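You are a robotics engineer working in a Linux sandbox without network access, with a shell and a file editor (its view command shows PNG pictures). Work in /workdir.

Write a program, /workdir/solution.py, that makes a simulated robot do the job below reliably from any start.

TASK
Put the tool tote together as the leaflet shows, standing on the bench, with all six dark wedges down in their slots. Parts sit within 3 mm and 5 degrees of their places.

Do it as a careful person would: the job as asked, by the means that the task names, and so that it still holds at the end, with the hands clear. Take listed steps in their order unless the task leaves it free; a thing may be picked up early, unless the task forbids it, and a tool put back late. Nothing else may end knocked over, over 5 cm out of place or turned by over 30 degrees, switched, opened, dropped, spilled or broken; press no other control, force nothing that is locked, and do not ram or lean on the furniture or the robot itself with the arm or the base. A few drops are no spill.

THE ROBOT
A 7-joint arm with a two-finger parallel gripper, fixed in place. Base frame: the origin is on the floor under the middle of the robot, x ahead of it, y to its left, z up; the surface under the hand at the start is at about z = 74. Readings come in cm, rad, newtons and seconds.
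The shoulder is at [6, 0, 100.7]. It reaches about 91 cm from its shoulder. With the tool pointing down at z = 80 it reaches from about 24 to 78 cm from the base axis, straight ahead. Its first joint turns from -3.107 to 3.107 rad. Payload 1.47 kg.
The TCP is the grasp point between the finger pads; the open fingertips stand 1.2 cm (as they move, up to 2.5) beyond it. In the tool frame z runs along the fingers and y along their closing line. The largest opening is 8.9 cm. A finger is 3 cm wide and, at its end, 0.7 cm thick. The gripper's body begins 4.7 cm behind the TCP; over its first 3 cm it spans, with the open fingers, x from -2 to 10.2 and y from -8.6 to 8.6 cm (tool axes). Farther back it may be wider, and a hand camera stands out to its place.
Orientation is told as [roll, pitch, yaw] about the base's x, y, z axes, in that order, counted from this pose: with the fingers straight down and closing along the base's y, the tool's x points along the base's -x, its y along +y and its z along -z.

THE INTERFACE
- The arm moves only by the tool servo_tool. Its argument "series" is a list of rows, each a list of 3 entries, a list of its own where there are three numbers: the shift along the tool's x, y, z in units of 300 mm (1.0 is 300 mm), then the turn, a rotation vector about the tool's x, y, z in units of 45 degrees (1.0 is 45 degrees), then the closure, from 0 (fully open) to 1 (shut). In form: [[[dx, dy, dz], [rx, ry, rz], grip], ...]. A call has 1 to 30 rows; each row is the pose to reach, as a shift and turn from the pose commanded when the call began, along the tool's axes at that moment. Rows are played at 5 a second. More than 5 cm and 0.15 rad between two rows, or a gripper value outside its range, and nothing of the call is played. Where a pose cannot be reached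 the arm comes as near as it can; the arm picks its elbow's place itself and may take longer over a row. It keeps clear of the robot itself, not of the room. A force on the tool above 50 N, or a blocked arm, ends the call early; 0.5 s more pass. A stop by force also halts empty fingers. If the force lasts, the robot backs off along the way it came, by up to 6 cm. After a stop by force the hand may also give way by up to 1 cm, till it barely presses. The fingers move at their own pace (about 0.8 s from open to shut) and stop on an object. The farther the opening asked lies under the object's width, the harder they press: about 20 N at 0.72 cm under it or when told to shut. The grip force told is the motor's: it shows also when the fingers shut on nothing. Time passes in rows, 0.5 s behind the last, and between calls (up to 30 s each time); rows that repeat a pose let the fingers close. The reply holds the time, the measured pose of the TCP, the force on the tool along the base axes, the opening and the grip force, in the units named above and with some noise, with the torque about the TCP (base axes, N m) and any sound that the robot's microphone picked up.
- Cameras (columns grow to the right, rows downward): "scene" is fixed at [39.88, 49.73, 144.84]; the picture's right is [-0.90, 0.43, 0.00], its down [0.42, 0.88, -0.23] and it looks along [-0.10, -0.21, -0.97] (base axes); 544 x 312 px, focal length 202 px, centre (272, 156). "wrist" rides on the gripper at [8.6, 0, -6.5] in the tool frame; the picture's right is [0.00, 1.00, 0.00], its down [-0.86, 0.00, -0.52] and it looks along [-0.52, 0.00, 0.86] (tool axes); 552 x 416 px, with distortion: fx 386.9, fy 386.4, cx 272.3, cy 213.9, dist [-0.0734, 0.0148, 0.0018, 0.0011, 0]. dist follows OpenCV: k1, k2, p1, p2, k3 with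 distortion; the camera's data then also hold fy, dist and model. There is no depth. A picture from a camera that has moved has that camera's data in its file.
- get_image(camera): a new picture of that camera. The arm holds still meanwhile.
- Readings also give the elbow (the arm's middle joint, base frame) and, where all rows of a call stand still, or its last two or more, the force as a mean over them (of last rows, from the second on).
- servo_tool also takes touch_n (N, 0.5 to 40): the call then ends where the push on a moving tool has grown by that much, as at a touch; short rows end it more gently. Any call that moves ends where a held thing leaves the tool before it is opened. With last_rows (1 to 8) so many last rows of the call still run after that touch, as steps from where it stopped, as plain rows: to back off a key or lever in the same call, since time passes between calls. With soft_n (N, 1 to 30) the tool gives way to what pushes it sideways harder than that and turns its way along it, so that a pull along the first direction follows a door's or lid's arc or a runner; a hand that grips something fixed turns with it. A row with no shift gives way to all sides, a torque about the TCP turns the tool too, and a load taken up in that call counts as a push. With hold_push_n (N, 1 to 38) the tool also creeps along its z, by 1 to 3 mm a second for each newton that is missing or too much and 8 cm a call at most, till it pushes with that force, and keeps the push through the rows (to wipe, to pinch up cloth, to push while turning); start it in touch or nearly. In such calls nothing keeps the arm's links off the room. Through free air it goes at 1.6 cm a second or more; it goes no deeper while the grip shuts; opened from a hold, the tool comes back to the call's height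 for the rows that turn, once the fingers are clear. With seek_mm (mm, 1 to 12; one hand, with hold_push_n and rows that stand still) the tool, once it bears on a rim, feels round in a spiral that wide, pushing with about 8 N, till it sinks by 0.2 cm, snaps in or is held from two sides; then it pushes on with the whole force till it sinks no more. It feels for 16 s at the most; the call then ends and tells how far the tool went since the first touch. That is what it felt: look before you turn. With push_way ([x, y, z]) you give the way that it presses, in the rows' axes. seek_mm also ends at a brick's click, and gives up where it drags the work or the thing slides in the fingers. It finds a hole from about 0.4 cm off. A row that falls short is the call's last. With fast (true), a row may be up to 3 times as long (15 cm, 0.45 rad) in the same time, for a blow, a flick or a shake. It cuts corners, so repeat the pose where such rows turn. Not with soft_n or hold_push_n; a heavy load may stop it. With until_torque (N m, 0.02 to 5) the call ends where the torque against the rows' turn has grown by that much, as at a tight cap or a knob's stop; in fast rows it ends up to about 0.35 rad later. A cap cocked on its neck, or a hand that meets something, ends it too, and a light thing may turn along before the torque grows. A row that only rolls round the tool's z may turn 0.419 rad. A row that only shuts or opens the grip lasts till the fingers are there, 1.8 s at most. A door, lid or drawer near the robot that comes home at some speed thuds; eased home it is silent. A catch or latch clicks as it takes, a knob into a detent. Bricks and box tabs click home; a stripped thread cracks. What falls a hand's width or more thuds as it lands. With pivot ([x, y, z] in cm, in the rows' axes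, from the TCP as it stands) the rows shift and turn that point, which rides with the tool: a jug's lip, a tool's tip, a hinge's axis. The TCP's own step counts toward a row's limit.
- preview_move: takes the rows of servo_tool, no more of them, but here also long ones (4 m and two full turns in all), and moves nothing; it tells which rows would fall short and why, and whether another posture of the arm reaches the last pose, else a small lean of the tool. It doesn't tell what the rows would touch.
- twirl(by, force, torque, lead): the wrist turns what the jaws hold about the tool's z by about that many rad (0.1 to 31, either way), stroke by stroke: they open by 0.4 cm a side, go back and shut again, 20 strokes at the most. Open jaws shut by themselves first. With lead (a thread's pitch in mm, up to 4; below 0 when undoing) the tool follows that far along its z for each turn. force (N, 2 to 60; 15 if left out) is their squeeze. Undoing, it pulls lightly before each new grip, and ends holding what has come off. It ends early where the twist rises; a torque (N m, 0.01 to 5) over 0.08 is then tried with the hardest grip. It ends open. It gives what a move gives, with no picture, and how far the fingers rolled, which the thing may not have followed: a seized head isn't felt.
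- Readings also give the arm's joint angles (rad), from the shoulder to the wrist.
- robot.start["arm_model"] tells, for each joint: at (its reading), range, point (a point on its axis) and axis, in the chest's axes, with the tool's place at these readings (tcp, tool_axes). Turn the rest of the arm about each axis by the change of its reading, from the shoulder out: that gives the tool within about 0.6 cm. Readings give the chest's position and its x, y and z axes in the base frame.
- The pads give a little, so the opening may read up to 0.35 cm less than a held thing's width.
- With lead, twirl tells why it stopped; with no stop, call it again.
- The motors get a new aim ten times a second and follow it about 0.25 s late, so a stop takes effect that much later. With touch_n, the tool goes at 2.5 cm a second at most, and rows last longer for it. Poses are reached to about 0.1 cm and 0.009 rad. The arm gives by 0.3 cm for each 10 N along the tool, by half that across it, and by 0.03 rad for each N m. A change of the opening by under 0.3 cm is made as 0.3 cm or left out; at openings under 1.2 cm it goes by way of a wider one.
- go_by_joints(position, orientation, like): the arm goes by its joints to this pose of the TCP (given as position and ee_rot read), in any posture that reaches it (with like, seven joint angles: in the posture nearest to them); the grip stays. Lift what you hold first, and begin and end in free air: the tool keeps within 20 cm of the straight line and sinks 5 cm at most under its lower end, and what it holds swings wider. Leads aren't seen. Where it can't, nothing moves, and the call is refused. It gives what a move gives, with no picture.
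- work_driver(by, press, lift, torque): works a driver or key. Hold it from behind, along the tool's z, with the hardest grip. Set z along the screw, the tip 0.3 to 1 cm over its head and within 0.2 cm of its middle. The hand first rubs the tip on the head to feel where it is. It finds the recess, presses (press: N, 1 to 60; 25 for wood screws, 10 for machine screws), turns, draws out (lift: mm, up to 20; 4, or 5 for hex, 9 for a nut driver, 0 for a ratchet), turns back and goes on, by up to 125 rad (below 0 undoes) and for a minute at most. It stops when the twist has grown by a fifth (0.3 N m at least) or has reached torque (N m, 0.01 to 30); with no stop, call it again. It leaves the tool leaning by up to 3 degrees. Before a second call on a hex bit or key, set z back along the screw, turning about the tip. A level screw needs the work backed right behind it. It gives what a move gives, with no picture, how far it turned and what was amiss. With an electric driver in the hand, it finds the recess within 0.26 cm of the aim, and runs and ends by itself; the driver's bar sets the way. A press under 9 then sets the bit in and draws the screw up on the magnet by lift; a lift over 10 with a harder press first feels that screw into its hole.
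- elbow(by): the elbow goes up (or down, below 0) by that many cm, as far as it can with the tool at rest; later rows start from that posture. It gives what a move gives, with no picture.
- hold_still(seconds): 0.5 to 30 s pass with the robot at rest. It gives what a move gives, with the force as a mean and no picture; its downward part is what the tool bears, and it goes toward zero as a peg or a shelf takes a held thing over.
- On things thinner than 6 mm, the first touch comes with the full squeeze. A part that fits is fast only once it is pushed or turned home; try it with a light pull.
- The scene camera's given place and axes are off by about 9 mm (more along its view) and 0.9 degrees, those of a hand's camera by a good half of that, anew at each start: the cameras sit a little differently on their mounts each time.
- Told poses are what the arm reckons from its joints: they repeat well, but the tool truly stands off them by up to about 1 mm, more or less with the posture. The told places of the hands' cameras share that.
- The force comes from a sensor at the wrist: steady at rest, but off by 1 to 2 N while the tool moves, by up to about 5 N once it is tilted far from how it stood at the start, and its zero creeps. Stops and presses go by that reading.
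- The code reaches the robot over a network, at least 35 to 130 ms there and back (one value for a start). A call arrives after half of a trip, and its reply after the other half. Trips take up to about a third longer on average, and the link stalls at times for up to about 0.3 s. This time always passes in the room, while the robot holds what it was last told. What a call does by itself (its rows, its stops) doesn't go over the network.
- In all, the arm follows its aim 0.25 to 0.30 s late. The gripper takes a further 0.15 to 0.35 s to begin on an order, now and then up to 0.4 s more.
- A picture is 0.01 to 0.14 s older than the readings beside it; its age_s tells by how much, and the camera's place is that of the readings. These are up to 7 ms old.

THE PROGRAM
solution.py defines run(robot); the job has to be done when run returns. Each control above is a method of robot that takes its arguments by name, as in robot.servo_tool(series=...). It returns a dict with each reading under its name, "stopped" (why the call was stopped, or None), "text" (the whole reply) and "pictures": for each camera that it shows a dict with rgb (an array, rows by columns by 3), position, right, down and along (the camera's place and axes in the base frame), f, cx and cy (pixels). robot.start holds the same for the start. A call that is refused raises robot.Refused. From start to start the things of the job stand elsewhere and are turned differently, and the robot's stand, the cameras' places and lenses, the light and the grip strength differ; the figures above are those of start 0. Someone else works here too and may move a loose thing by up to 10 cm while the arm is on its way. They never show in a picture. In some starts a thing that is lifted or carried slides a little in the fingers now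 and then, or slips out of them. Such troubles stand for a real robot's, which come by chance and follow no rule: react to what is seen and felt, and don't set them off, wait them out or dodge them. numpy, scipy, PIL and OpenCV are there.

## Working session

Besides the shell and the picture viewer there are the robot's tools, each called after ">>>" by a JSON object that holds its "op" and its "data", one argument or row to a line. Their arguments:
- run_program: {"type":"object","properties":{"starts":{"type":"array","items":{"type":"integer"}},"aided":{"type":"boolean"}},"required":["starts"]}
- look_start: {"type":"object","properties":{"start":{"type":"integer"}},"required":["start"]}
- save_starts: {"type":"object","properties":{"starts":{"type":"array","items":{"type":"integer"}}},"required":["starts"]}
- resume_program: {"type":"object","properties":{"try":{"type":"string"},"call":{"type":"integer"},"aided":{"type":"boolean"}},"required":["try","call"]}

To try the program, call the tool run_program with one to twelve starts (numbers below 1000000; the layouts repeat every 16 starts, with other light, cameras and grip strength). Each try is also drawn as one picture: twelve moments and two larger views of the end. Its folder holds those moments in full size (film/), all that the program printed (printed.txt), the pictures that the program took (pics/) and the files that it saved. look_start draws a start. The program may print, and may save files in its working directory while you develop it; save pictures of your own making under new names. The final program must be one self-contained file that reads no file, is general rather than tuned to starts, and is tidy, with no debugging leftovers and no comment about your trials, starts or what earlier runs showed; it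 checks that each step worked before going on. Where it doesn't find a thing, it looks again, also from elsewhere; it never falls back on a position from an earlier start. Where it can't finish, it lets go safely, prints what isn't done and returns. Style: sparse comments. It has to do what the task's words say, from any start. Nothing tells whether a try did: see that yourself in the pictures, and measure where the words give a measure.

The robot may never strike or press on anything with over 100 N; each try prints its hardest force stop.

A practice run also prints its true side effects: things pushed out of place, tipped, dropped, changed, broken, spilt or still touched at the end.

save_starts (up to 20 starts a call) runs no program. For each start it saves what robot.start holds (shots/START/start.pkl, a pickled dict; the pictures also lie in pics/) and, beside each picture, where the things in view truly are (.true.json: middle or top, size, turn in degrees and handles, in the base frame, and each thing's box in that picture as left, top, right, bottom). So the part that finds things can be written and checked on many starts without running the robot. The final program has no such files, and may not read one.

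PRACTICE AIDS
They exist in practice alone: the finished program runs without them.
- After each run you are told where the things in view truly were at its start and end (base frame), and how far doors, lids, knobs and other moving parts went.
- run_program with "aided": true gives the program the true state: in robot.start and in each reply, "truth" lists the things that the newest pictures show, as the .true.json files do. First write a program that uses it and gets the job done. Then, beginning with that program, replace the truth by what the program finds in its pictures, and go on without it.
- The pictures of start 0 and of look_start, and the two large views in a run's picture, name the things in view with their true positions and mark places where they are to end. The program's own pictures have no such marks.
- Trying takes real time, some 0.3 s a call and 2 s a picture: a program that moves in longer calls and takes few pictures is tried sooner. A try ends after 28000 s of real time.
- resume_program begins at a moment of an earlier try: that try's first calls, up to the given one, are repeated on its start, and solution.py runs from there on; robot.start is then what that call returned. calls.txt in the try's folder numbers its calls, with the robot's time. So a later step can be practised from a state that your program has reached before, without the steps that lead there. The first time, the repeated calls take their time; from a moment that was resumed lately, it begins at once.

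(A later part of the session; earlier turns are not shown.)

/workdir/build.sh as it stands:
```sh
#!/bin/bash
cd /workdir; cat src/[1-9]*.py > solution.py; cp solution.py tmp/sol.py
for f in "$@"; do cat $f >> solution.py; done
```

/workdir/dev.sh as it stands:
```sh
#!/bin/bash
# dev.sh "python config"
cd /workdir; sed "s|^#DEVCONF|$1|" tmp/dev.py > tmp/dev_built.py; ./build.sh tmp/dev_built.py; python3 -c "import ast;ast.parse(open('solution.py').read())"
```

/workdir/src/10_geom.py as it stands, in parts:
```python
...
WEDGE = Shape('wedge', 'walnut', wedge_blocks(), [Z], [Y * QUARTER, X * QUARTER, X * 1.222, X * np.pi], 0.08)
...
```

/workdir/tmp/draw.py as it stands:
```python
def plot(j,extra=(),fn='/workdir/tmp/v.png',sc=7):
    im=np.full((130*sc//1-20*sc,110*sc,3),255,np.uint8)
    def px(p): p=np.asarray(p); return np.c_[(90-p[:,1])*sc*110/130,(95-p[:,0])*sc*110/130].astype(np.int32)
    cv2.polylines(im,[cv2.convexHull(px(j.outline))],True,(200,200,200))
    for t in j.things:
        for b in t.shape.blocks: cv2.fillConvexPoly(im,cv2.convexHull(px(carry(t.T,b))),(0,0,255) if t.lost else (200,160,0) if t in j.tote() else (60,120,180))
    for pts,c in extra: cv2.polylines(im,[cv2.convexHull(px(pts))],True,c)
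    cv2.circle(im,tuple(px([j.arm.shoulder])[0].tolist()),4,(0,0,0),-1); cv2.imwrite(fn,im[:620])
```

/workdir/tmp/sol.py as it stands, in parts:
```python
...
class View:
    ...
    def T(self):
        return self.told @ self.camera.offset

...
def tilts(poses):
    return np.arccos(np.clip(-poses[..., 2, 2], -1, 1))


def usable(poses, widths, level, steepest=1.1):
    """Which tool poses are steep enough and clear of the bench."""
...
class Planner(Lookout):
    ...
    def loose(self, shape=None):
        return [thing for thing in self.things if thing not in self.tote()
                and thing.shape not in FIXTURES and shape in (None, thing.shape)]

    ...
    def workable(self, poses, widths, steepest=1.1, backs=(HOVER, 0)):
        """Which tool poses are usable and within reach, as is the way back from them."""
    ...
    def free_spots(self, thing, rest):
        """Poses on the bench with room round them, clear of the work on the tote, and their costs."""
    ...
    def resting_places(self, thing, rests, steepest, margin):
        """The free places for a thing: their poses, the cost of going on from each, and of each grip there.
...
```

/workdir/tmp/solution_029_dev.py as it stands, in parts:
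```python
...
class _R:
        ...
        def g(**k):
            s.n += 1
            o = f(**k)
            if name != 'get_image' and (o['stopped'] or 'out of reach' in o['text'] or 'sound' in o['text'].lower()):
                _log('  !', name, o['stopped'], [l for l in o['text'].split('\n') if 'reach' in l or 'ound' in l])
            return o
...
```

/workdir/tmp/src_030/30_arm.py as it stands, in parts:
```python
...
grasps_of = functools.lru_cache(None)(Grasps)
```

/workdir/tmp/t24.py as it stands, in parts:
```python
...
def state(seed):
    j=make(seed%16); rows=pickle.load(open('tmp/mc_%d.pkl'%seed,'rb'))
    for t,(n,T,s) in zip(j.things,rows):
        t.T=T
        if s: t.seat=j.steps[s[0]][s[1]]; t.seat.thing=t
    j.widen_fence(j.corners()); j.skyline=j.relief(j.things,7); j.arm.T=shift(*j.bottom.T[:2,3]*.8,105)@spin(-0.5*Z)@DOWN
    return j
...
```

```bash
cd /workdir && export OMP_NUM_THREADS=1 && cat tmp/t24.py && grep -n "WEDGE" src/10_geom.py src/30_arm.py src/20_vision.py | head -20 && sed -n 60,267p src/10_geom.py
```

```text
from t10 import *
exec(open('tmp/draw.py').read())
SH={s.name:s for s in (BOTTOM,END,SIDE,DIVIDER,HANDLE,WEDGE,STAND,LEAFLET)}
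def state(seed):
    j=make(seed%16); rows=pickle.load(open('tmp/mc_%d.pkl'%seed,'rb'))
    for t,(n,T,s) in zip(j.things,rows):
        t.T=T
        if s: t.seat=j.steps[s[0]][s[1]]; t.seat.thing=t
    j.widen_fence(j.corners()); j.skyline=j.relief(j.things,7); j.arm.T=shift(*j.bottom.T[:2,3]*.8,105)@spin(-0.5*Z)@DOWN
    return j
if __name__=='__main__':
    ims=[]
    for s in 14,29,78,109,142,155:
        j=state(s); plot(j,fn='tmp/p.png'); im=cv2.imread('tmp/p.png'); cv2.putText(im,str(s),(10,40),0,1.2,(0,0,0),2); ims.append(cv2.resize(im,None,fx=.65,fy=.65,interpolation=cv2.INTER_AREA))
        print(s,[(t.shape.name[:3],carry(inv(j.facing(j.bottom.T)),t.middle).round(1).tolist(),t.T[2,:3].round(1).tolist(),round(float(norm((t.middle-j.arm.shoulder)[:2])))) for t in j.loose() if abs(t.T[2,2])<.99 or t.T[2,2]<0 or s==14])
    cv2.imwrite('tmp/v.png',np.vstack([np.hstack(ims[:3]),np.hstack(ims[3:])]))
src/10_geom.py:243:WEDGE = Shape('wedge', 'walnut', wedge_blocks(), [Z], [Y * QUARTER, X * QUARTER, X * 1.222, X * np.pi], 0.08)
src/30_arm.py:157:    WEDGE: [(Y, 2.4, [(0, 0, 3.2)], True), (X, 1.2, [(0, 0, 3.2)], True)],
src/30_arm.py:171:        turns, found, families = np.linspace(0, 2 * np.pi, 48 if shape is WEDGE else 24, endpoint=False), [], {}
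src/20_vision.py:349:    cell, reach, dice = 0.25 if shape is WEDGE else 0.4, radius + shape.radius, np.random.default_rng(0)
src/20_vision.py:386:    grid = floor_grid(spot[:2] - reach, spot[:2] + reach, 0.3 if shape is WEDGE else 0.4)

def unit(v):
    return v / np.maximum(norm(v), 1e-9)[..., None]


def wrap(angle):
    return (angle + np.pi) % (2 * np.pi) - np.pi


def heading(v):
    return np.arctan2(v[1], v[0])


def blend(A, B, k):
    D = inv(A) @ B
    return A @ shift(D[:3, 3] * k) @ spin(rotvec(D) * k)


def line(A, B, step=1.0, turn=0.1):
    """Poses from A (left out) to B."""
    D = inv(A) @ B
    n = int(max(norm(D[:3, 3]) / step, norm(rotvec(D)) / turn, 1) + 0.999)
    return [blend(A, B, k / n) for k in range(1, n + 1)]


def box(x0, x1, y0, y1, z0, z1, z1_far=None):
    z2 = z1 if z1_far is None else z1_far
    return np.array([[x0, y0, z0], [x1, y0, z0], [x1, y1, z0], [x0, y1, z0],
                     [x0, y0, z1], [x1, y0, z1], [x1, y1, z2], [x0, y1, z2]], float)


def mirrored(blocks, axis):
    return blocks + [b * (1 - 2 * axis) for b in blocks]


def planes(blocks):
    a, b, c = (blocks[:, i] for i in ([0, 4, 0, 1, 2, 3], [1, 5, 1, 2, 3, 0], [2, 6, 5, 6, 7, 4]))
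    normals = unit(np.cross(b - a, c - a))
    normals *= np.sign(((a - blocks.mean(1)[:, None]) * normals).sum(2))[..., None]
    return normals, (normals * a).sum(2)


def hidden(normals, offsets, points, eye):
    """Which points have one of these convex blocks between themselves and the eye."""
    flat = normals.reshape(-1, 3).T
    rate = ((eye - points) @ flat).reshape(len(points), -1, 6)
    rate[np.abs(rate) < 1e-9] = 1e-9
    t = (offsets - (points @ flat).reshape(rate.shape)) / rate
    return (np.where(rate < 0, t, 0).max(2).clip(0) < np.where(rate > 0, t, 1).min(2).clip(None, 1)).any(1)


def skin_of(blocks, spacing):
    points = []
    for b in blocks:
        counts = [int(norm(b[i] - b[0]) / spacing) + 2 for i in (1, 3, 4)]
        u, v, w = (g.reshape(-1, 1) for g in np.meshgrid(*(np.linspace(0, 1, n) for n in counts)))
        low, high = ((b[k] * (1 - u) + b[k + 1] * u) * (1 - v) + (b[k + 3] * (1 - u) + b[k + 2] * u) * v
                     for k in (0, 4))
        points.append((low * (1 - w) + high * w)[(np.c_[u, v, w] % 1 == 0).any(1)])
    points = np.concatenate(points)
    return points[np.unique((points * 4).round(), axis=0, return_index=True)[1]]


def underside(points, cell=1.0):
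    """The lowest of these points over each cell of the ground."""
    points = points[np.argsort(points[:, 2])]
    return points[np.unique((points[:, :2] / cell).round(), axis=0, return_index=True)[1]]


class Solid:
    """A body made of convex blocks."""

    def __init__(self, blocks):
        self.blocks = np.array(blocks)
        self.normals, self.offsets = planes(self.blocks)
        self.skin = self.blocks.reshape(-1, 3)
        self.hull = self.skin[ConvexHull(self.skin).vertices]
        self.low, self.high = self.skin.min(0), self.skin.max(0)
        self.middle, self.radius = (self.low + self.high) / 2, norm(self.high - self.low) / 2

    def distance(self, points):
        heights = (points @ self.normals.reshape(-1, 3).T).reshape(*points.shape[:-1], *self.offsets.shape)
        return (heights - self.offsets).max(-1).min(-1)

    def inside(self, points):
        return self.distance(points) < 1e-6

    def apart(self, A, B):
        """How far its points move between two poses, at most."""
        return norm(carry(A, self.hull) - carry(B, self.hull)).max()

    def gap(self, other, T, most=4.0):
        """How far it is to another solid that stands at T in this one's frame."""
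        if norm(carry(T, other.middle) - self.middle) > self.radius + other.radius + most:
            return most
        for solid, points in ((self, carry(T, other.skin)), (other, carry(inv(T), self.skin))):
            points = points[((points > solid.low - most) & (points < solid.high + most)).all(1)]
            if len(points) and most > 0:
                most = min(most, solid.distance(points).min())
        return most


class Shape(Solid):
    """A kind of thing, with points along its edges and over its skin.

    twins are the half turns that leave it the same, rests the ways it can lie on a bench.
    """

    def __init__(self, name, tone, blocks, twins=(), rests=(), spacing=0.12):
        super().__init__(blocks)
        self.name, self.tone = name, tone
        self.twins = [np.eye(4)] + [spin_about(self.middle, np.pi * axis) for axis in twins]
        self.rests = [self.set_down(spin(w)) for w in [(0, 0, 0), *rests]]
        self.trace_edges(spacing)
        self.skin = skin_of(self.blocks, 1.2 if self.radius > 20 else 0.8)

    def set_down(self, T):
        x, y, _ = carry(T, self.middle)
        return shift(-x, -y, -carry(T, self.hull)[:, 2].min()) @ T

    def trace_edges(self, spacing):
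        angles = (np.arange(24) + 0.37) * np.pi / 12
        pairs = [(i, (i + 1) % 4) for i in range(4)]
        pairs += [(i + 4, j + 4) for i, j in pairs] + [(i, i + 4) for i in range(4)]
        rows = []
        for block, (i, j) in itertools.product(self.blocks, pairs):
            length = norm(block[j] - block[i])
            if length < 0.2:
                continue
            n = max(1, int(length / spacing))
            along = (block[j] - block[i]) / length
            points = block[i] + np.outer((np.arange(n) + 0.5) / n * length, along)
            u = unit(np.cross(along, [0.3, 0.5, 0.8]))
            ring = np.outer(np.cos(angles), u) + np.outer(np.sin(angles), np.cross(along, u))
            for point, solid in zip(points, self.inside(points[:, None] + 0.01 * ring)):
                if solid.sum() not in (0, 12, 24):
                    rows.append([*point, *along, *unit(ring[~solid].mean(0)), np.cos(solid.mean() * np.pi)])
        rows = np.array(rows)
        keys = np.c_[rows[:, :3] * 1.3 / spacing, np.abs(rows[:, 3:6]) * 5].round()
        rows = rows[np.sort(np.unique(keys, axis=0, return_index=True)[1])]
        self.edges, self.along, self.outward, self.sharpness = rows[:, :3], rows[:, 3:6], rows[:, 6:9], rows[:, 9]
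        self.range = 11 / ((np.arange(len(rows)) * 0.618) % 1 + 0.01)  # from afar fewer points will do


def slotted_tip(x0, y, half, z0, z1):
    near, far, slot = 11.445, 12.725, 0.64
    return [box(x0, near, y - half, y + half, z0, z1), box(far, 14, y - half, y + half, z0, z1),
            box(near, far, y - half, y - slot, z0, z1), box(near, far, y + slot, y + half, z0, z1)]


def end_blocks():
    def roof(y):
        return 16.4 - (y - 2.6) * 7.2 / 4.3

    return [box(-1.7, 1.7, -6.9, 6.9, 0, 1.2), box(-0.7, 0.7, -6.9, 6.9, 1.2, 2.56),
            box(-0.7, 0.7, -1.26, 1.26, 2.56, 4.04), box(-0.7, 0.7, -2.6, 2.6, 4.04, 13.36),
            box(-0.7, 0.7, -2.6, 2.6, 15.04, 16.4), box(-0.7, -0.65, -1.24, 1.24, 13.36, 15.04),
            *mirrored([box(-0.7, 0.7, 1.24, 2.6, 13.36, 15.04), box(-0.7, 0.7, 3.94, 4.96, 2.56, 4.04),
                       box(-0.7, 0.7, 2.6, 4.96, 4.04, 16.4, roof(4.96)),
                       box(-0.7, 0.2, 4.96, 6.24, 2.56, roof(4.96), roof(6.24)),
                       box(-0.7, 0.7, 6.24, 6.9, 2.56, roof(6.24), 9.2)], Y)]


def wedge_blocks():
    tip = np.r_[box(-0.4, 0.4, -0.4, 0.4, 0, 1)[:4], box(-0.585, 0.585, -0.585, 0.585, 0, 0.6)[4:]]
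    return [box(-0.6, 0.6, -1.2, 1.2, 2.2, 4.2), box(-0.585, 0.585, -0.585, 0.585, 0.6, 2.2), tip]


def stand_blocks():
    cuts = [-16.2] + [(i - 2.5) * 5.6 + d for i in range(6) for d in (-0.67, 0.67)] + [16.2]
    return mirrored([box(-16.2, 16.2, 0.67, 1.8, 0, 2.8)], Y) + [
        box(a, b, -0.67, 0.67, 0, 2.8) for a, b in zip(cuts[::2], cuts[1::2])]


QUARTER = np.pi / 2
BOTTOM = Shape('bottom', 'beech', [box(-10, 10, -4.95, 4.95, 2.6, 4)] + mirrored(
    [box(5.2, 8, -4.95, 4.95, 0, 2.6)] + mirrored(slotted_tip(10, 2.6, 1.3, 2.6, 4), Y), X), [Z])
END = Shape('end', 'cherry', end_blocks(), [], [X * QUARTER, -X * QUARTER, Y * 1.637, Y * -1.637])
SIDE = Shape('side', 'cherry', [box(-10.45, 10.45, -0.6, 0.2, 0, 5.4), box(-2.76, 2.76, 0.2, 0.6, 0, 5.4)]
             + mirrored([box(4.04, 10.45, 0.2, 0.6, 0, 5.4)], X), [Y], [X * QUARTER, -X * QUARTER, Y * QUARTER])
DIVIDER = Shape('divider', 'pine', [box(-5.35, 5.35, -0.6, 0.6, 0, 4)], [X, Y, Z], [X * QUARTER, Y * QUARTER])
HANDLE = Shape('handle bar', 'pine', mirrored(slotted_tip(0, 0, 1.2, 0, 1.6), X), [X, Y, Z],
               [X * QUARTER, Y * QUARTER])
WEDGE = Shape('wedge', 'walnut', wedge_blocks(), [Z], [Y * QUARTER, X * QUARTER, X * 1.222, X * np.pi], 0.08)
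STAND = Shape('key stand', 'deal', stand_blocks(), [Z], spacing=0.2)
LEAFLET = Shape('leaflet', 'paper', [np.r_[box(-21, 21, -9.75, 9.65, 0, 1)[:4], box(-21, 21, 5.4, 5.6, 0, 26.3)[4:]]],
                spacing=0.4)


class Thing:
    seat, lost = None, False
    stops = ()  # the spots where it has been set down

    def __init__(self, shape, T):
        self.shape, self.T = shape, T

    @property
    def middle(self):
        return carry(self.T, self.shape.middle)

    @property
    def corners(self):
        return carry(self.T, self.shape.hull)

    @property
    def skin(self):
        return carry(self.T, self.shape.skin)
```

```bash
cd /workdir && cat src/60_job.py
```

```text
# ---------------------------------------------------------------- handling

# Offsets to try in turn where a part does not enter: the way it can slide in the fingers, and square to that.
NUDGES = 0.06 * np.array([(0, 0), (0, 0), (1, 0), (-1, 0), (0, 0.8), (0, -0.8), (2, 0), (-2, 0),
                          (0, 0), (3, 0), (-3, 0), (1, 0.8), (-1, -0.8), (1, -0.8), (-1, 0.8)])
LAG = np.repeat([0.1, 0.009], 3)


class Handler(Planner):
    """Takes things, sets them down and fits them."""

    def __init__(self, robot):
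        super().__init__(robot)
        self.entered, self.fallen, self.taken_hold = None, False, None

    def take(self, plan):
        """Grips the thing as planned, after a last look at it."""
        arm, thing = self.arm, plan.thing
        thing.T = thought = thing.T @ plan.twin
        self.travel(thing.T @ plan.grip @ shift(0, 0, -HOVER), plan.width + SPARE)
        self.look()
        if any(other.lost for other in self.things) or thing.shape.apart(thing.T, thought) > 0.8:
            raise Trouble('things have moved')
        grip = thing.T @ plan.grip
        if not self.go([grip @ shift(0, 0, -k) for k in (4.5, 3.5, 2.7, 2, 1.4, 0.9, 0.5, 0.2, 0)], touch_n=6):
            if norm(arm.T[:3, 3] - grip[:3, 3]) > 0.3:
                arm.move(grip @ shift(0, 0, -HOVER))
                self.bumps.append(grip)
                thing.lost = True
                raise Trouble('the fingers met something')
            arm.move(shift(0.1 * Z) @ arm.T)
        arm.set_opening(0)
        self.width = plan.width
        if not -0.5 < arm.opening - plan.width < 0.25:
            self.let_go()
            self.bumps.append(grip)
            thing.lost = True
            raise Trouble(f'no grip on the {thing.shape.name}')
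        self.held, self.fallen = thing, abs(thing.T[2, 2]) < 0.9
        self.hold = self.first_hold = between_pads(inv(arm.measured) @ thing.T, inv(plan.G))
        self.look(just_taken=True)
        self.taken_hold = self.hold

    def let_go(self):
        arm, self.held = self.arm, None
        arm.set_opening(self.width + SPARE)
        arm.follow([arm.T @ shift(0, 0, -k) for k in (0.4, 1, 2, 3, 4.5, HOVER)])

    def creep(self, way, length, most):
        """Goes on by single millimetres till the push reaches `most`. Tells whether it went all the way."""
        rest = self.arm.force()
        for _ in range(max(1, round(length / 0.1))):
            if not self.go([shift(0.1 * way) @ self.arm.T] * 4) or (rest - self.arm.felt) @ way > most:
                return False
        return True

    def set_down(self, T):
        self.travel(shift(2.5 * Z) @ T @ inv(self.hold))
        self.look()
        over = shift(1.6 * Z) @ T @ inv(self.hold)
        self.go(line(self.arm.T, over, 0.4, 0.05) + line(over, shift(-1.1 * Z) @ over, 0.25), touch_n=4)
        self.creep(-Z, 2.5, 0.6)
        thing = self.held
        self.let_go()
        thing.T = T
        thing.stops += (thing.middle[:2],)
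        self.look()
        if thing.shape is SIDE and self.fallen and abs(T[2, 2]) > 0.9:  # which face has the grooves shows best now
            thing.lost = True

    def slide(self, T):
        """Slides the held bottom over the bench."""
        self.go(line(self.arm.T, T @ inv(self.hold), 0.3), touch_n=8)
        self.let_go()
        self.look()

    def drag(self, thing):
        """Draws a thing that cannot be gripped into the open with the shut fingertips."""
        arm, poses = self.arm, self.plan_dragging(thing)
        if poses is None:
            raise Trouble(f'the {thing.shape.name} cannot be moved')
        self.travel(poses[0] @ shift(0, 0, -4), 0)
        self.go(line(arm.T, shift(0.4 * Z) @ poses[0], 0.4), touch_n=4)
        self.creep(-Z, 1.0, 3)
        step = shift(poses[1][:3, 3] - poses[0][:3, 3])
        self.go(line(arm.T, step @ arm.T, 0.3), touch_n=8)
        self.go(line(arm.T, arm.T @ shift(0, 0, -4)))
        thing.T, thing.lost = step @ thing.T, True

    def aim(self, seat, left):
        """Where the held part is to stand before a gate."""
        way, closing = self.way_out(seat), self.arm.T[:3, 1]
        sliding = unit(np.cross(way, Z if seat.shape is END else closing))
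        main, other = NUDGES[seat.misses % len(NUDGES)] * (2.5 if seat.shape is WEDGE else 1)
        if seat.rise:
            main, other = 2 * other, main
        offset = main * sliding + other * np.cross(way, sliding) * (seat.shape is not END)
        if seat.shape is SIDE:
            offset -= 0.02 * self.bottom.T[:3, :3] @ seat.aside  # the groove's inner wall guides it, the outer does not
        return shift(offset) @ self.place_of(seat, left) @ seat.stance

    def pivoting(self, seat, dip, swing=0.0):
        """A turn of the bar in its first hole."""
        hole = carry(self.place_of(seat), 10.7 * seat.way + 0.8 * Z)
        return spin_about(hole, dip * np.cross(self.way_out(seat), Z) + swing * Z)

    def confirm(self, seat):
        """Makes sure that the last look showed nothing against going on with the held part."""
        thing = self.held
        slid = not self.held_seen or (seat.rise and thing.shape.apart(self.hold, self.taken_hold) > 1.3)
        if slid and thing is not self.entered and self.depth_left(seat, thing.T) < seat.start + seat.rise:
            self.withdraw(seat, seat.start + seat.rise)
        if self.bottom.lost or slid:
            raise Trouble(f'the {thing.shape.name} has slid in the fingers' if slid else 'the tote has moved')

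    def align(self, seat, gate):
        """Brings the held part square before a gate. Returns how far it is from it.

        The servo comes to rest up to half a millimetre off, anew after each small detour;
        so it makes detours until the picture shows the part in line.
        """
        arm, thing, R = self.arm, self.held, self.bottom.T[:3, :3]
        way, aside = R @ seat.way, R @ seat.aside
        leads = [-14 * seat.way + 0.8 * Z] if seat.shape is HANDLE else seat.leads
        across = np.eye(3) - np.outer(way, way) - (np.outer(Z, Z) if seat.shape is END else 0)
        slack = np.where(seat.aside, 1, 2 if seat.rise else 1) * (3 if seat.shape is WEDGE else 1)
        errors = [np.zeros(6)]
        for k in range(7):
            lag = np.clip(np.mean(errors[1:] or errors, 0), -LAG, LAG)
            goal = self.aim(seat, gate + 0.28) @ inv(self.hold) @ shift(-lag[:3]) @ spin(-lag[3:])
            if gate == seat.gates[0]:
                detour = shift(0.9 * way + 0.35 * (aside + np.cross(way, aside))) @ goal @ spin([0.025] * 3)
            else:
                detour = shift(0.4 * way) @ self.pivoting(seat, 0.025, 0.025) @ goal
            if seat.shape is END:
                goal = shift(0.2 * Z) @ goal
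            back = shift(0.4 * way) @ arm.T
            self.go([back] + line(back, detour, 0.5) + [detour] + line(detour, goal, 0.4) + [goal])
            if seat.shape is END:
                self.creep(-Z, 0.7, 1.5)
            commanded, view = arm.T, self.look()
            self.bottom.lost |= not self.tote_seen
            self.confirm(seat)
            off = inv(commanded) @ view.tool
            errors.append(np.r_[off[:3, 3], rotvec(off)])
            left = self.depth_left(seat, thing.T) - seat.rise / 2
            wanted = self.aim(seat, left)
            miss = carry(thing.T, leads) - carry(wanted, leads)
            if seat.shape is END:  # it stands on the bench, whatever height the picture suggests
                rays = carry(wanted, leads) - view.T[:3, 3]
                miss -= rays * miss[:, 2:] / rays[:, 2:]
            miss, skew = (np.abs(miss @ across @ R) / slack).max(), norm(rotvec(inv(wanted) @ thing.T)) / slack.min()
            if max(miss / 0.03, skew / 0.007) < 1 + 0.18 * k:
                break
        return left - gate

    def heel_and_toe(self, seat, gap):
        """Lowers a board's heel into its groove, moves it up to the groove's floor, and brings the toe in as well."""
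        along = unit(np.subtract(*carry(self.held.T, seat.leads)) * [1, 1, 0])
        if not self.creep(-Z, gap + 0.6 * seat.rise, 1.2):
            return False
        self.creep(along, 0.3 if seat.shape is SIDE else 0.4, 1.0)
        if not self.creep(-Z, 0.9 * seat.rise, 1.5 if seat.shape is SIDE else 3):
            return False
        T = self.held.T
        level = shift(-0.1 * along) @ T @ spin_about(seat.leads[1], -rotvec(seat.stance)) @ inv(T)
        return self.go(line(self.arm.T, level @ self.arm.T, 0.3, 0.015))

    def withdraw(self, seat, left):
        """Draws the held part straight back till its leads have this much left."""
        way, thing = self.way_out(seat), self.held
        depths = (carry(thing.T, seat.leads) - carry(self.place_of(seat), seat.leads)) @ way
        least = self.depth_left(seat, thing.T) if seat.shape is HANDLE else depths.min()
        self.go(line(self.arm.T, shift(max(0.2, left - least) * way) @ self.arm.T, 0.3), touch_n=12)

    def enter(self, seat, gate):
        thing = self.held
        for _ in range(4 if seat.rise else 7):
            gap = self.align(seat, gate)
            if seat.rise:
                free = self.heel_and_toe(seat, gap)
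            else:
                depth, most = {END: (0.8, 6), WEDGE: (0.4, 5), HANDLE: (0.4, 2)}[seat.shape]
                free = self.creep(-self.way_out(seat), max(gap, 0) + depth, most)
            self.look()
            inside = gate - self.depth_left(seat, thing.T)
            if free and (inside > 0.08 and self.astray(seat, thing.T) < 0.35 if seat.rise else inside > 0.18):
                seat.misses, self.entered = 0, thing
                return
            seat.misses += 1
            self.withdraw(seat, gate + 0.6)
        raise Trouble(f'the {seat.shape.name} does not enter')

    def pass_ledge(self, seat):
        """Brings a side past the tops of its grooves' outer walls, which begin lower than the inner ones."""
        arm, thing = self.arm, self.held
        for nudge in 0.03, 0.08, 0.05, 0.13:
            start = shift(-nudge * self.bottom.T[:3, :3] @ seat.aside) @ self.place_of(seat, 8.2) @ inv(thing.T) @ arm.T
            self.go(line(arm.T, start, 0.25, 0.02) + [start] + line(start, shift(-1.2 * Z) @ start, 0.2), touch_n=5)
            self.look()
            if self.astray(seat, thing.T) < 0.25 and self.depth_left(seat, thing.T) < 7.3:
                return
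            self.withdraw(seat, 8.2)

    def advance(self, seat, left):
        """Slides the held part along its way till this much is left; draws it out again where it sticks."""
        arm, thing, stride, snags = self.arm, self.held, 2.0, 0
        way, now = self.way_out(seat), self.depth_left(seat, thing.T)
        while now > left + 0.15:
            if snags > 3 or self.bottom.lost or self.astray(seat, thing.T) > 0.45:
                self.withdraw(seat, seat.start)
                self.entered = None
                raise Trouble(f'the {seat.shape.name} sticks')
            step, start = min(now - left, stride), self.place_of(seat, now) @ inv(self.hold) if snags else arm.T
            if not self.go(line(arm.T, start, 0.3) + line(start, shift(-step * way) @ start, 0.25), touch_n=7):
                self.go([shift(0.2 * way) @ arm.T] * 2)
            self.look()
            before, now = now, self.depth_left(seat, thing.T)
            stride, snags = (5.0, snags) if before - now > 0.5 * step else (1.0, snags + 1)

    def stir(self, T, way):
        """Frees a bar that binds by small moves across its way."""
        sides = 0 * Z, np.cross(way, Z), np.cross(Z, way), Z, -Z, 0 * Z
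        self.go([shift(0.15 * side) @ T for side in sides for _ in range(2)] + [T])

    def feed(self, seat, left):
        """Carries the bar on through the first end till this much is left, or the fingers come up to an end.

        An end that it rubs leans over and binds it: so it goes tip down, and gives way to the hole's walls.
        """
        arm, bar, way = self.arm, self.held, self.way_out(seat)
        rest, ease, snags = arm.force(), np.zeros(3), 0
        while True:
            now = self.depth_left(seat, bar.T)
            stride = min(3, now - left, self.stroke_from(seat, arm.T))
            if stride < 0.3:
                return
            if snags > 6 or self.bottom.lost:
                raise Trouble('the handle bar sticks')
            start, goal = (shift(ease) @ self.pivoting(seat, 0.03) @ self.place_of(seat, depth) @ inv(self.hold)
                           for depth in (now, now - stride))
            self.go(line(arm.T, start, 0.4) + line(start, goal, 0.25), touch_n=2.5)
            push = arm.force() - rest
            if abs(push[2]) > 1.5:
                ease = np.clip(ease + 0.02 * push[2] * Z, -0.15, 0.15)
            if push @ way > 1.5:
                self.stir(shift(0.5 * way) @ arm.T, way)
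            self.look()
            snags += self.depth_left(seat, bar.T) > now - 0.5

    def thread(self, seat, left):
        """Brings the bar's tip through the second end. Where it catches, the end leans away and holds the push."""
        arm, way = self.arm, self.way_out(seat)
        self.withdraw(seat, seat.gates[1] + 0.6)
        self.enter(seat, seat.gates[1])
        rest = arm.force()
        for _ in range(round((self.depth_left(seat, self.held.T) - left) / 0.1)):
            self.go([shift(-0.1 * way) @ arm.T] * 4)
            if (arm.felt - rest) @ way > 0.8:
                self.stir(arm.T, way)
                if (arm.felt - rest) @ way > 2:
                    break

    def insert(self, seat, until):
        thing = self.held
        if thing is not self.entered:
            for descend in False, True:
                self.travel(self.approach(seat) @ inv(self.hold), descend=descend)
                self.look()
                self.bottom.lost |= descend and not self.tote_seen
                self.confirm(seat)
            home = self.place_of(seat, until) @ inv(self.hold)
            if not self.arm.solve(home)[1][0] or any(
                    hand_gap(part.shape, inv(home) @ part.T, self.width + 1, 0.2) < -0.05 for part in self.tote()):
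                raise Trouble(f'the {seat.shape.name} has slid in the fingers')
            self.enter(seat, seat.gates[0])
        way = self.way_out(seat)
        if seat.shape is HANDLE:
            self.feed(seat, max(until, seat.gates[1] + 0.7))
            if until < seat.gates[1] and self.depth_left(seat, thing.T) < seat.gates[1] + 1.2:
                self.thread(seat, until)
        elif seat.shape is WEDGE:
            self.go(line(self.arm.T, shift((until + 0.3 - self.depth_left(seat, thing.T)) * Z) @ self.arm.T, 0.25),
                    touch_n=7)
            self.creep(-Z, until + 0.6, 2)
        else:
            if seat.shape is SIDE and self.depth_left(seat, thing.T) > 7.3:
                self.pass_ledge(seat)
            self.advance(seat, 0.3)
            self.creep(-way, 0.7, 5 if seat.shape is END else 2)
        self.leave(seat)

    def leave(self, seat):
        """Lets go of a part in its seat."""
        thing = self.held
        left = self.depth_left(seat, thing.T)
        self.let_go()
        stays_short = seat.shape is HANDLE or (seat.shape is END and left > 0.5)
        self.check(seat, thing, [self.look()], left if stays_short else 0)

    def fit_in_seat(self, seat, thing, views, left):
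        """Takes the thing to have this much depth left, unless the pictures clearly show otherwise."""
        shape, others = thing.shape, [other for other in self.things if other is not thing]
        expected, guided = self.place_of(seat, left), seat.way[2] > 0
        if shape is HANDLE:  # in one hole only, it hangs tip down or tail down
            guesses = [self.pivoting(seat, dip) @ expected for dip in (0.06, -0.09)]
        else:
            guesses = [self.place_of(seat, depth) for depth in np.arange(0, min(seat.gates[-1], 4.5) + 0.3, 0.4)]
        fits = [Fit([Thing(shape, T)], views, others, GUIDED if guided else ANYHOW / 10, spans=NEAR)
                for T in [expected, *guesses]]
        for spread, spans in (ANYHOW / 10, NEAR), (ANYHOW, WIDE):
            fit = Fit([thing], views, others, spread, spans=spans)
            if not guided or shape.apart(fit.T, self.place_of(seat, self.depth_left(seat, fit.T))) > 0.8:
                fits.append(fit)
        fit, *rivals = (lengthwise(fit, views, others) if shape is HANDLE else fit for fit in fits)
        if seat.rise and fit.score > 0.5:  # a board's long edges fit as well a little higher
            rivals = [rival for rival in rivals if shape.apart(rival.T, fit.T) > 1.2]
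        return best_of([fit] + [rival for rival in rivals if rival.merit > 1.35 * fit.merit + 3
                                and (shape is HANDLE or rival.score > fit.score + 0.1)])

    def check(self, seat, thing, views, left=0.0, felt_home=False):
        """Sees where a thing sits that should have this much depth left, and counts it in if it is home."""
        fit = self.fit_in_seat(seat, thing, views, left)
        thing.T = fit.T
        if seat.shape is HANDLE and self.in_holes(seat, fit.T).all():
            thing.T = self.place_of(seat, self.depth_left(seat, fit.T))
            thing.T = Fit([thing], views, self.things, IN_HOLES, thing.T, NEAR).T
        thing.lost, seat.thing, thing.seat = fit.score < 0.27, None, None
        place, middle = self.place_of(seat), seat.shape.middle
        off = inv(place) @ thing.T
        miss = carry(off, middle) - middle
        if seat.way[2]:  # it cannot sink too far, and the hand tells its height better than a picture
            miss[2] -= np.clip(miss[2], -0.5, 0.3 * felt_home)
        if not thing.lost and norm(rotvec(off)) < 0.08 and norm(miss) < (0.15 if seat.shape is HANDLE else 0.25):
            thing.T, seat.thing, thing.seat = place @ levelled(off, 0), thing, seat

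    def press(self, seat, wedge):
        """Pushes a wedge that stands proud down with the shut fingertips, and feels where it ends."""
        arm = self.arm
        grips = (self.place_of(seat) @ grasps_of(WEDGE).G[i] for i, _, _ in self.seat_grips(seat, seat.short))
        grip = next((T for T in grips if self.hindrances([shift(k * Z) @ T for k in (1, 3, 4.6)], 0, self.tote())
                     in (set(), {wedge})), None)
        if grip is None:
            raise Trouble('a wedge is out of reach')
        over = shift(4.6 * Z) @ grip
        self.travel(over, 0)
        touched = not self.go(line(over, shift(0.4 * Z) @ grip, 0.15), touch_n=8)
        proud = max(0, hand(0)[0].gap(WEDGE, inv(arm.measured) @ self.place_of(seat)))
        self.go(line(arm.T, over) + line(over, over @ shift(0, 0, -2)), 4.0)
        wedge.T = self.place_of(seat, proud)
        self.check(seat, wedge, [self.look()], proud, touched and proud < 0.2)
        wedge.lost |= not touched and not seat.thing

    def pushing_pose(self, seat, left):
        """A tool pose with the shut fingertips against the bar's tail when it is home, free from this far back."""
        way, tips = self.way_out(seat), np.concatenate(finger_blocks(0, -0.05)[::2])
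        for lean, quarters in itertools.product((0, 0.25, -0.25), (1, 3, 0, 2)):
            outward = unit((self.bottom.T[:3, 3] + 14 * way - self.arm.shoulder) * [1, 1, 0])
            T = spin(lean * np.cross(outward, Z)) @ spin((heading(way) + quarters * QUARTER) * Z) @ DOWN
            corners = carry(T, tips)
            touching = carry(T, 2.4 * Z) * (1 - np.abs(Z)) - way * (way @ carry(T, 2.4 * Z) - (corners @ way).min())
            T = shift(carry(self.place_of(seat), 14 * seat.way + 0.35 * Z) - touching - corners[:, 2].min() * Z) @ T
            poses = np.array([shift(depth * way + rise * Z) @ T for depth, rise in ((0, 0), (left, 0), (left, 4))])
            if self.arm.solve(poses)[1].all() and self.room(poses[1], 0) > 0.2:
                return T
        raise Trouble('the handle bar is out of reach')

    def push(self, seat, bar):
        """Pushes the bar home by its tail with the shut fingers: held fast, it would bind in its two holes.

        The fingers may touch it some way before their outline does; each stroke narrows down by how much.
        """
        arm, left, early = self.arm, self.depth_left(seat, bar.T), 0.9
        home = inv(self.place_of(seat)) @ self.pushing_pose(seat, left + 1.5)
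        self.travel(shift(4 * Z) @ self.place_of(seat, left + 1.5) @ home, 0)
        self.travel(self.place_of(seat, left + 1.5) @ home)
        reached = np.inf
        for _ in range(6):
            expected = max(0, min(left, reached - early))
            bar.T = self.place_of(seat, expected)
            self.check(seat, bar, [self.look()], expected)
            left = self.depth_left(seat, bar.T)
            if left < 0.08 or bar.lost or self.bottom.lost or not self.in_holes(seat, bar.T).all():
                break
            seat.thing = bar.seat = None
            early = min(early, reached - left)
            self.go(line(arm.T, self.place_of(seat, early) @ home, 0.2), touch_n=2.5)
            reached = self.depth_left(seat, arm.measured @ inv(home))
            self.go(line(arm.T, shift(0.6 * self.way_out(seat)) @ arm.T, 0.3))
        seat.misses += not seat.thing
        self.go(line(arm.T, shift(4 * Z) @ arm.T))


# ---------------------------------------------------------------- the job

class Job(Handler):
    def __init__(self, robot):
        super().__init__(robot)
        self.put_aside, self.target = [], None

    def move_aside(self, thing, waiting=()):
        """Sets the thing down in a free place: upright, or else on a face from which it can be stood upright."""
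        if thing.shape is HANDLE and len(self.tote()) > 2 and self.engaged(self.steps[4][0], thing.T):
            raise Trouble('the handle bar is in the way')
        plan = self.plan_moving(thing, waiting)
        if not plan and len(self.tote()) == 1 and distance_between(thing, self.bottom) < 3:
            sliding = self.plan_sliding([thing])
            if sliding and not sliding.blockers & set(waiting):
                self.site = sliding.goal
                return self.carry_out(sliding, self.slide, [thing, *waiting])
        for other in set(waiting) & set(self.loose()) - {self.entered, *self.put_aside}:
            if not plan and distance_between(thing, other) < 8:
                self.put_aside.append(other)
                plan = self.plan_moving(other, self.loose())
        if not plan or plan.blockers & set(waiting):
            return self.drag(thing)
        self.carry_out(plan, self.set_down, waiting)

    def choose(self, seats):
        """The best of these seats to fill next, and a plan for it."""
        options = []
        for seat in seats:
            for seat.way in (X, -X) if seat.shape is HANDLE else (seat.way,):
                plan = self.plan_fitting(seat, self.loose(seat.shape), seat.start)
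                options += [(plan, seat, seat.way)] if plan else []
        if not options:
            return seats[0], None
        plan, seat, seat.way = min(options, key=lambda option: option[0].cost)
        return seat, plan

    def prepare(self):
        """Makes one move that is better made before the ends stand. Tells whether there was any."""
        if not list(self.good_sites(self.bottom.T[None], 0.5)):
            plan = self.plan_sliding()
            if plan:
                self.site = plan.goal
                self.carry_out(plan, self.slide)
                return True
        self.site = None
        for thing in self.loose():
            if (distance_between(thing, self.bottom) < 12 and thing.shape is not END and thing not in self.put_aside
                    and not self.stays_at_hand(thing)):
                self.put_aside.append(thing)
                self.move_aside(thing)
                return True
        return False

    def carry_out(self, plan, then, waiting=()):
        """Takes the thing and goes on with it; but first clears away one thing that is in the way."""
        if plan.blockers:
            return self.move_aside(min(plan.blockers, key=lambda other: other.shape.radius), [plan.thing, *waiting])
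        self.take(plan)
        then(plan.goal)

    def find_lost(self):
        """Finds a lost thing, and sees what else has been disturbed there. Tells whether any was lost."""
        thing = next((thing for thing in [self.bottom, *self.things] if thing.lost), None)
        if thing:
            views = self.find_again(thing, [self.place_of(seat, left) for seat in self.open_seats(thing.shape)
                                            for left in np.arange(0, min(seat.gates[-1], 4), 0.8)])
            self.review(views)
            self.check_seats(views)
        return thing is not None

    def do_next(self):
        for _ in range(5):
            if not self.find_lost():
                break
        self.skyline = self.relief(self.things, 7)
        seats = self.open_seats()
        shape = seats[0].shape
        if not self.loose(shape):
            self.find_missing()
        if len(self.tote()) == 1 and self.prepare():
            return
        begun = [(seat, thing) for seat in seats for thing in self.loose(shape) if self.engaged(seat, thing.T)]
        seat, self.entered = begun[0] if begun else (None, None)
        if begun:
            if shape is HANDLE and self.depth_left(seat, self.entered.T) < 0:
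                seat.way = -seat.way
            left = self.depth_left(seat, self.entered.T)
            if shape is WEDGE:
                return self.press(seat, self.entered)
            if shape is HANDLE and self.in_holes(seat, self.entered.T).all() and seat.misses % 4 < 3:
                return self.push(seat, self.entered)
            plan = self.plan_fitting(seat, [self.entered], max(left, seat.gates[1]) if shape is HANDLE else left)
            seat.misses += not plan
        else:
            seat, plan = self.choose(seats)
        if plan:
            self.target = seat
            self.carry_out(plan, functools.partial(self.insert, seat))
        elif self.loose(shape) and self.seat_grips(seat, seat.start) and not begun:
            self.move_aside(min(self.loose(shape), key=lambda thing: -thing.T[2, 2]))
        else:
            raise Trouble(f'no {shape.name} can be brought to its place')

    def free_hand(self):
        """Leaves what is held in its seat if it has entered, else in a free place or right below."""
        thing, seat = self.held, self.target
        if thing is self.bottom:
            self.let_go()
        elif thing and seat and seat.shape is thing.shape and (thing is self.entered or self.engaged(seat, thing.T)):
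            self.leave(seat)
        elif thing:
            self.look()
            if self.bottom.lost:
                self.find_tote_from_above()
            spot = self.spot_for_held()
            if spot is not None:
                with contextlib.suppress(Trouble):
                    self.set_down(spot)
            if self.held:
                height = thing.corners[:, 2].min() - self.level
                self.go(line(self.arm.T, shift(-height * Z) @ self.arm.T, 0.3), touch_n=3)
                self.let_go()
                thing.lost = True

    def check_seats(self, views):
        """Reopens the seats whose parts are seen not to be in place. An end that is wedged cannot have left it."""
        wedges = [seat.thing for seat in self.steps[1] if seat.thing]
        for thing in self.tote() if self.tote_seen else ():
            wedged = thing.shape is END and any(norm(wedge.middle - thing.middle) < 10 for wedge in wedges)
            fit = Fit([thing], views, self.things, IN_PLAY, spans=(2, 2))
            if thing.seat and not wedged and fit.count > 25 and (fit.score < 0.5 or thing.shape is HANDLE):
                self.check(thing.seat, thing, views)

    def inspect(self):
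        frame = self.facing(self.bottom.T)
        views = [view for v, azimuth in ((-9, 0.9), (-9, -1.9), (9, -0.9), (9, 1.9))
                 for view in self.view(carry(frame, (0, v, 19)), 24, heading(frame[:, 0]) + azimuth)]
        self.track_tote(views)
        self.check_seats(views)
        self.find_lost()

    def assemble(self):
        most, idle, troubles = 1, 0, 0
        while self.open_seats() and idle < 24:
            try:
                self.free_hand()
                if troubles and troubles % 4 == 0:
                    troubles += 1
                    self.inspect()
                self.unrest = 0.3 * min(max(0, troubles - 1, idle - 10), 5)
                self.do_next()
                if not self.open_seats():
                    self.inspect()
            except (Trouble, self.arm.robot.Refused) as trouble:
                troubles += 1
                print(f'Trying again: {trouble}.')
            idle += 1
            if len(self.tote()) > most:
                most, idle, troubles, self.put_aside = len(self.tote()), 0, 0, []

    def stand_clear(self):
        self.free_hand()
        self.rise(self.level + 32)


def run(robot):
    job = Job(robot)
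    for steps in (job.survey, job.assemble), (job.stand_clear,):
        try:
            for step in steps:
                step()
        except (Trouble, robot.Refused) as trouble:
            print(f'Stopped: {trouble}.')
    missing = [seat.shape.name for step in job.steps for seat in step if not seat.thing]
    print('Not in place: ' + ', '.join(missing) if missing else 'The tote is assembled.')
```

```bash
cd /workdir && export OMP_NUM_THREADS=1 && sed -n 120,184p src/30_arm.py && cat > tmp/t25.py <<'EOF'
from t24 import *
for s in 29,109:
    j=state(s); w=j.loose()[0]; g=grasps_of(WEDGE)
    print(s, len(g.G), 'rest z', w.T[2,:3].round(2))
    # which grips are usable in which rest
    U=[np.any([usable(r@tw@g.G,g.width,-0.02,1.1) for tw in WEDGE.twins],0) for r in WEDGE.rests]
    print([int(u.sum()) for u in U])
    for a in range(5): print([int((U[a]&U[b]).sum()) for b in range(5)])
    sh=U[4]&(U[1]|U[2]|U[3])
    for i in np.nonzero(sh)[0]: print(i,g.width[i],g.family[i],[round(float(min(tilts(r@tw@g.G[i]) for tw in WEDGE.twins)),2) for r in WEDGE.rests],[int(u[i]) for u in U])
    break
EOF
./build.sh; python3 tmp/t25.py 2>&1 | head -70
```

```text
@functools.lru_cache(None)
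def hand_solids(opening):
    knuckle, half = tip_reach(opening) - 5.9, max(5, opening / 2 + 4.15)
    return Solid(finger_blocks(opening)), Solid([
        box(-2, 2, -half, half, -9, knuckle), box(-3.8, 3.8, -5.2, 5.2, -15, -7.7), box(-5, 5, -5, 5, -31, -15),
        box(6.8, 10.4, -2, 2, -8.8, -4.5), box(2, 8, -1, 1, -15, -7)])


def hand(opening):
    return hand_solids(round(float(opening), 1))


@functools.lru_cache(None)
def hand_skin(opening):
    fingers, body = hand(opening)
    return np.r_[skin_of(fingers.blocks, 1.3), skin_of(body.blocks, 2.4)]


def hand_gap(shape, T, opening, most):
    """How far the hand is from a shape at T in the tool's frame; its body keeps some more room."""
    fingers, body = hand(opening)
    return min(fingers.gap(shape, T, most), body.gap(shape, T, most + 0.4) - 0.4)


# For each shape: the axis that the jaws close along, the width there, spots for the pads to cover,
# and whether a corner of the pads may have to do, as on things that lie flat.
PADS = {
    BOTTOM: [(Y, 2.6, [(x, y, 3.3) for x in (12.5, -12.5) for y in (2.6, -2.6)], False)],
    END: [(X, 1.4, [(0, 0, 14.6), (0, 5, 7), (0, -5, 7)], False), (Z, 1.2, [(1.35, 0, 0.6), (-1.35, 0, 0.6)], True)],
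    SIDE: [(Y, 1.2, [(x, 0, z) for x in (0, -1.3, 1.3, -6, 6, -8.8, 8.8) for z in (1.5, 3.9)], False),
           (Z, 5.4, [(x, 0, 2.7) for x in (0, -6, 6)], True)],
    DIVIDER: [(Y, 1.2, [(x, 0, z) for x in (0, -3.8, 3.8) for z in (1.4, 2.6)], False),
              (Z, 4, [(x, 0, 2) for x in (0, -3.8, 3.8)], True)],
    HANDLE: [(Y, 2.4, [(x, 0, 0.8) for x in np.linspace(-12, 12, 17)], False),
             (Y, 2.4, [(0, 0, 0.8)], True), (Z, 1.6, [(x, 0, 0.8) for x in (0, -6, 6)], False)],
    WEDGE: [(Y, 2.4, [(0, 0, 3.2)], True), (X, 1.2, [(0, 0, 3.2)], True)],
}
PAD = at_height(floor_grid((-1.35, -1.1), (1.4, 2.3), 0.18), 0)[..., [0, 2, 1]].reshape(-1, 3)
FULL_BITES = [(0, bite) for bite in (1.4, 0.9, 0.55, 0.3, 0.1)]
CORNER_BITES = list(itertools.product((0, -0.6, 0.6, -0.9, 0.9, -1.2, 1.2), (1.2, 0.8, 0.4, 0.25, 0.1, -0.05, -0.2)))


class Grasps:
    """The ways to hold a shape: tool poses in its frame, with their widths and the pads' area on it.

    Those of a family differ only in how much of the pads they use.
    """

    def __init__(self, shape):
        turns, found, families = np.linspace(0, 2 * np.pi, 48 if shape is WEDGE else 24, endpoint=False), [], {}
        for (axis, width, spots, corner), sign, turn in itertools.product(PADS[shape], (1, -1), turns):
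            ahead = carry(spin(turn * axis), np.roll(axis, 1))
            R = np.c_[np.cross(sign * axis, ahead), sign * axis, ahead]
            for spot, (aside, bite) in itertools.product(spots, CORNER_BITES if corner else FULL_BITES):
                G = pose(R, spot) @ shift(aside, 0, bite - 2.35)
                area = 0.18 ** 2 * min(shape.inside(carry(G, PAD + y * (width / 2 - 0.1) * Y)).sum() for y in (1, -1))
                if (area > (0.5 if corner else 1.2) and hand(width)[1].gap(shape, inv(G), 0.4) >= 0.4
                        and hand(width + 0.4)[0].gap(shape, inv(G), 0.1) >= 0.1):
                    found.append((G, width, area, families.setdefault((width, sign, turn, spot), len(families))))
        self.G, self.width, self.area, self.family = map(np.array, zip(*found))


grasps_of = functools.lru_cache(None)(Grasps)
29 9168 rest z [ 0.  0. -1.]
[2826, 536, 1512, 1856, 1258]
[2826, 34, 162, 608, 0]
[34, 536, 0, 0, 0]
[162, 0, 1512, 1164, 2]
[608, 0, 1164, 1856, 0]
[0, 0, 2, 0, 1258]
5464 1.2 116 [2.09, 1.57, 0.52, 0.87, 1.05] [0, 0, 1, 0, 1]
7032 1.2 148 [2.09, 1.57, 0.52, 0.87, 1.05] [0, 0, 1, 0, 1]
```

```bash
cd /workdir && export OMP_NUM_THREADS=1 && cat > tmp/t25.py <<'EOF'
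from t24 import *
for s in 29,109:
    j=state(s); w=j.loose()[0]; g=grasps_of(WEDGE)
    places=j.resting_places(w,WEDGE.rests,1.1,1.0)
    for sp,o,grips,table in places:
        k=[np.nonzero(grips==i)[0] for i in (5464,7032)]
        print(s,sp[0][2,:3].round(1),len(sp),o.min().round(1),[ (int(np.isfinite(table[:,x[0]]).sum()) if len(x) else None) for x in k])
    rest=WEDGE.rests[4]
    spots,c=j.free_spots(w,rest)
    for i in 5464,7032:
        P=spots@g.G[i]
        print('usable',usable(P,1.2,j.level).sum(),'work',j.workable(P,1.2).sum(), 'z',spots[0][2,3]-j.level, rest[2,3])
EOF
python3 tmp/t25.py 2>&1 | head -70; grep -n "def relief" -A22 src/4*.py
```

```text
29 [0. 0. 1.] 144 4.6 [None, None]
29 [0. 0. 1.] 144 4.6 [None, None]
29 [-1.  0.  0.] 144 8.3 [None, None]
29 [1. 0. 0.] 144 8.3 [None, None]
29 [0. 1. 0.] 144 11.2 [25, None]
29 [ 0. -1.  0.] 144 11.2 [None, 25]
29 [0.  0.9 0.3] 144 10.4 [None, None]
29 [ 0.  -0.9  0.3] 144 10.4 [None, None]
29 [ 0.  0. -1.] 144 99.5 [0, 0]
29 [ 0. -0. -1.] 144 99.5 [0, 0]
usable 144 work 2 z 4.200000000000003 4.2
usable 144 work 2 z 4.200000000000003 4.2
109 [0. 0. 1.] 144 4.4 [None, None]
109 [0. 0. 1.] 144 4.4 [None, None]
109 [-1.  0.  0.] 144 8.4 [None, None]
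109 [1. 0. 0.] 144 8.4 [None, None]
109 [0. 1. 0.] 144 11.2 [41, None]
109 [ 0. -1.  0.] 144 11.2 [None, 41]
109 [0.  0.9 0.3] 144 9.9 [None, None]
109 [ 0.  -0.9  0.3] 144 9.9 [None, None]
109 [ 0.  0. -1.] 144 99.2 [0, 0]
109 [ 0. -0. -1.] 144 99.2 [0, 0]
usable 144 work 0 z 4.200000000000003 4.2
usable 144 work 0 z 4.200000000000003 4.2
src/40_bench.py:96:    def relief(self, things, margin):
src/40_bench.py-97-        """How high a point has to be to clear these things by a margin; beyond the fence no height will do."""
src/40_bench.py-98-        heights = np.zeros(Chart.SPOTS.shape[:2], np.float32)
src/40_bench.py-99-        for skin in (thing.skin for thing in things):
src/40_bench.py-100-            np.maximum.at(heights, tuple(Chart.cells(skin).T[::-1]), skin[:, 2] + margin)
src/40_bench.py-101-        size = 2 * round(margin / Chart.CELL) + 1
src/40_bench.py-102-        heights = cv2.dilate(heights, cv2.getStructuringElement(cv2.MORPH_ELLIPSE, (size, size)))
src/40_bench.py-103-        return Chart(np.where(Chart.distances(Chart.covered([self.visited])).values < 10, heights, 999))
src/40_bench.py-104-
src/40_bench.py-105-    def low_way(self, goal, opening, headway):
src/40_bench.py-106-        """Poses that carry what is held low over the bare bench, and round things or this high over them; or None.
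src/40_bench.py-107-
src/40_bench.py-108-        The way is sought over the tool's turn, and its distance and bearing from the robot.
src/40_bench.py-109-        """
src/40_bench.py-110-        arm, others = self.arm, [thing for thing in self.things if thing is not self.held]
src/40_bench.py-111-        centre, ends = arm.shoulder * [1, 1, 0], np.array([arm.T, goal])
src/40_bench.py-112-        stages = arm.forward(np.linspace(*arm.solve(ends)[0], 120))[0]
src/40_bench.py-113-        stages[[0, -1]] = ends
src/40_bench.py-114-        stages = np.array([pose((spin(-heading(T[:3, 3] - centre) * Z) @ T)[:3, :3]) for T in stages])
src/40_bench.py-115-        turned = np.cumsum([0] + [norm(rotvec(inv(A) @ B)) + 1e-6 for A, B in zip(stages, stages[1:])])
src/40_bench.py-116-        picked = np.searchsorted(turned, np.linspace(0, turned[-1], int(turned[-1] / 0.17) + 2))
src/40_bench.py-117-        end_radii, end_bearings = norm((ends[:, :3, 3] - centre)[:, :2]), heading((ends[:, :3, 3] - centre).T)
src/40_bench.py-118-        radii, levels = np.union1d(np.arange(22, 80, 2), end_radii), self.level + np.arange(3, 46, 3.0)
```

```bash
cd /workdir && rm -rf tmp/src_031 && cp -r src tmp/src_031 && ./dev.sh "MAX_TROUBLE=14" && python3 -c "import ast;ast.parse(open('solution.py').read())" && wc -l solution.py && cat tmp/lg.sh && df -h /workdir | tail -1 && du -sh runs
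```

```text
2642 solution.py
#!/bin/bash
# lg.sh run lo hi [width]
sed 's/stopped in row/row/; s/the force on the tool changed by as much as was asked.*/touch/; s/the commanded pose.*//; s/servo_tool //' /workdir/runs/$1*/log.txt | awk -v lo=$2 -v hi=$3 '$1>=lo && $1<=hi' | cut -c1-${4:-175}
/dev/vda        252G  5.3G   76G   7% /
3.7G	runs
```

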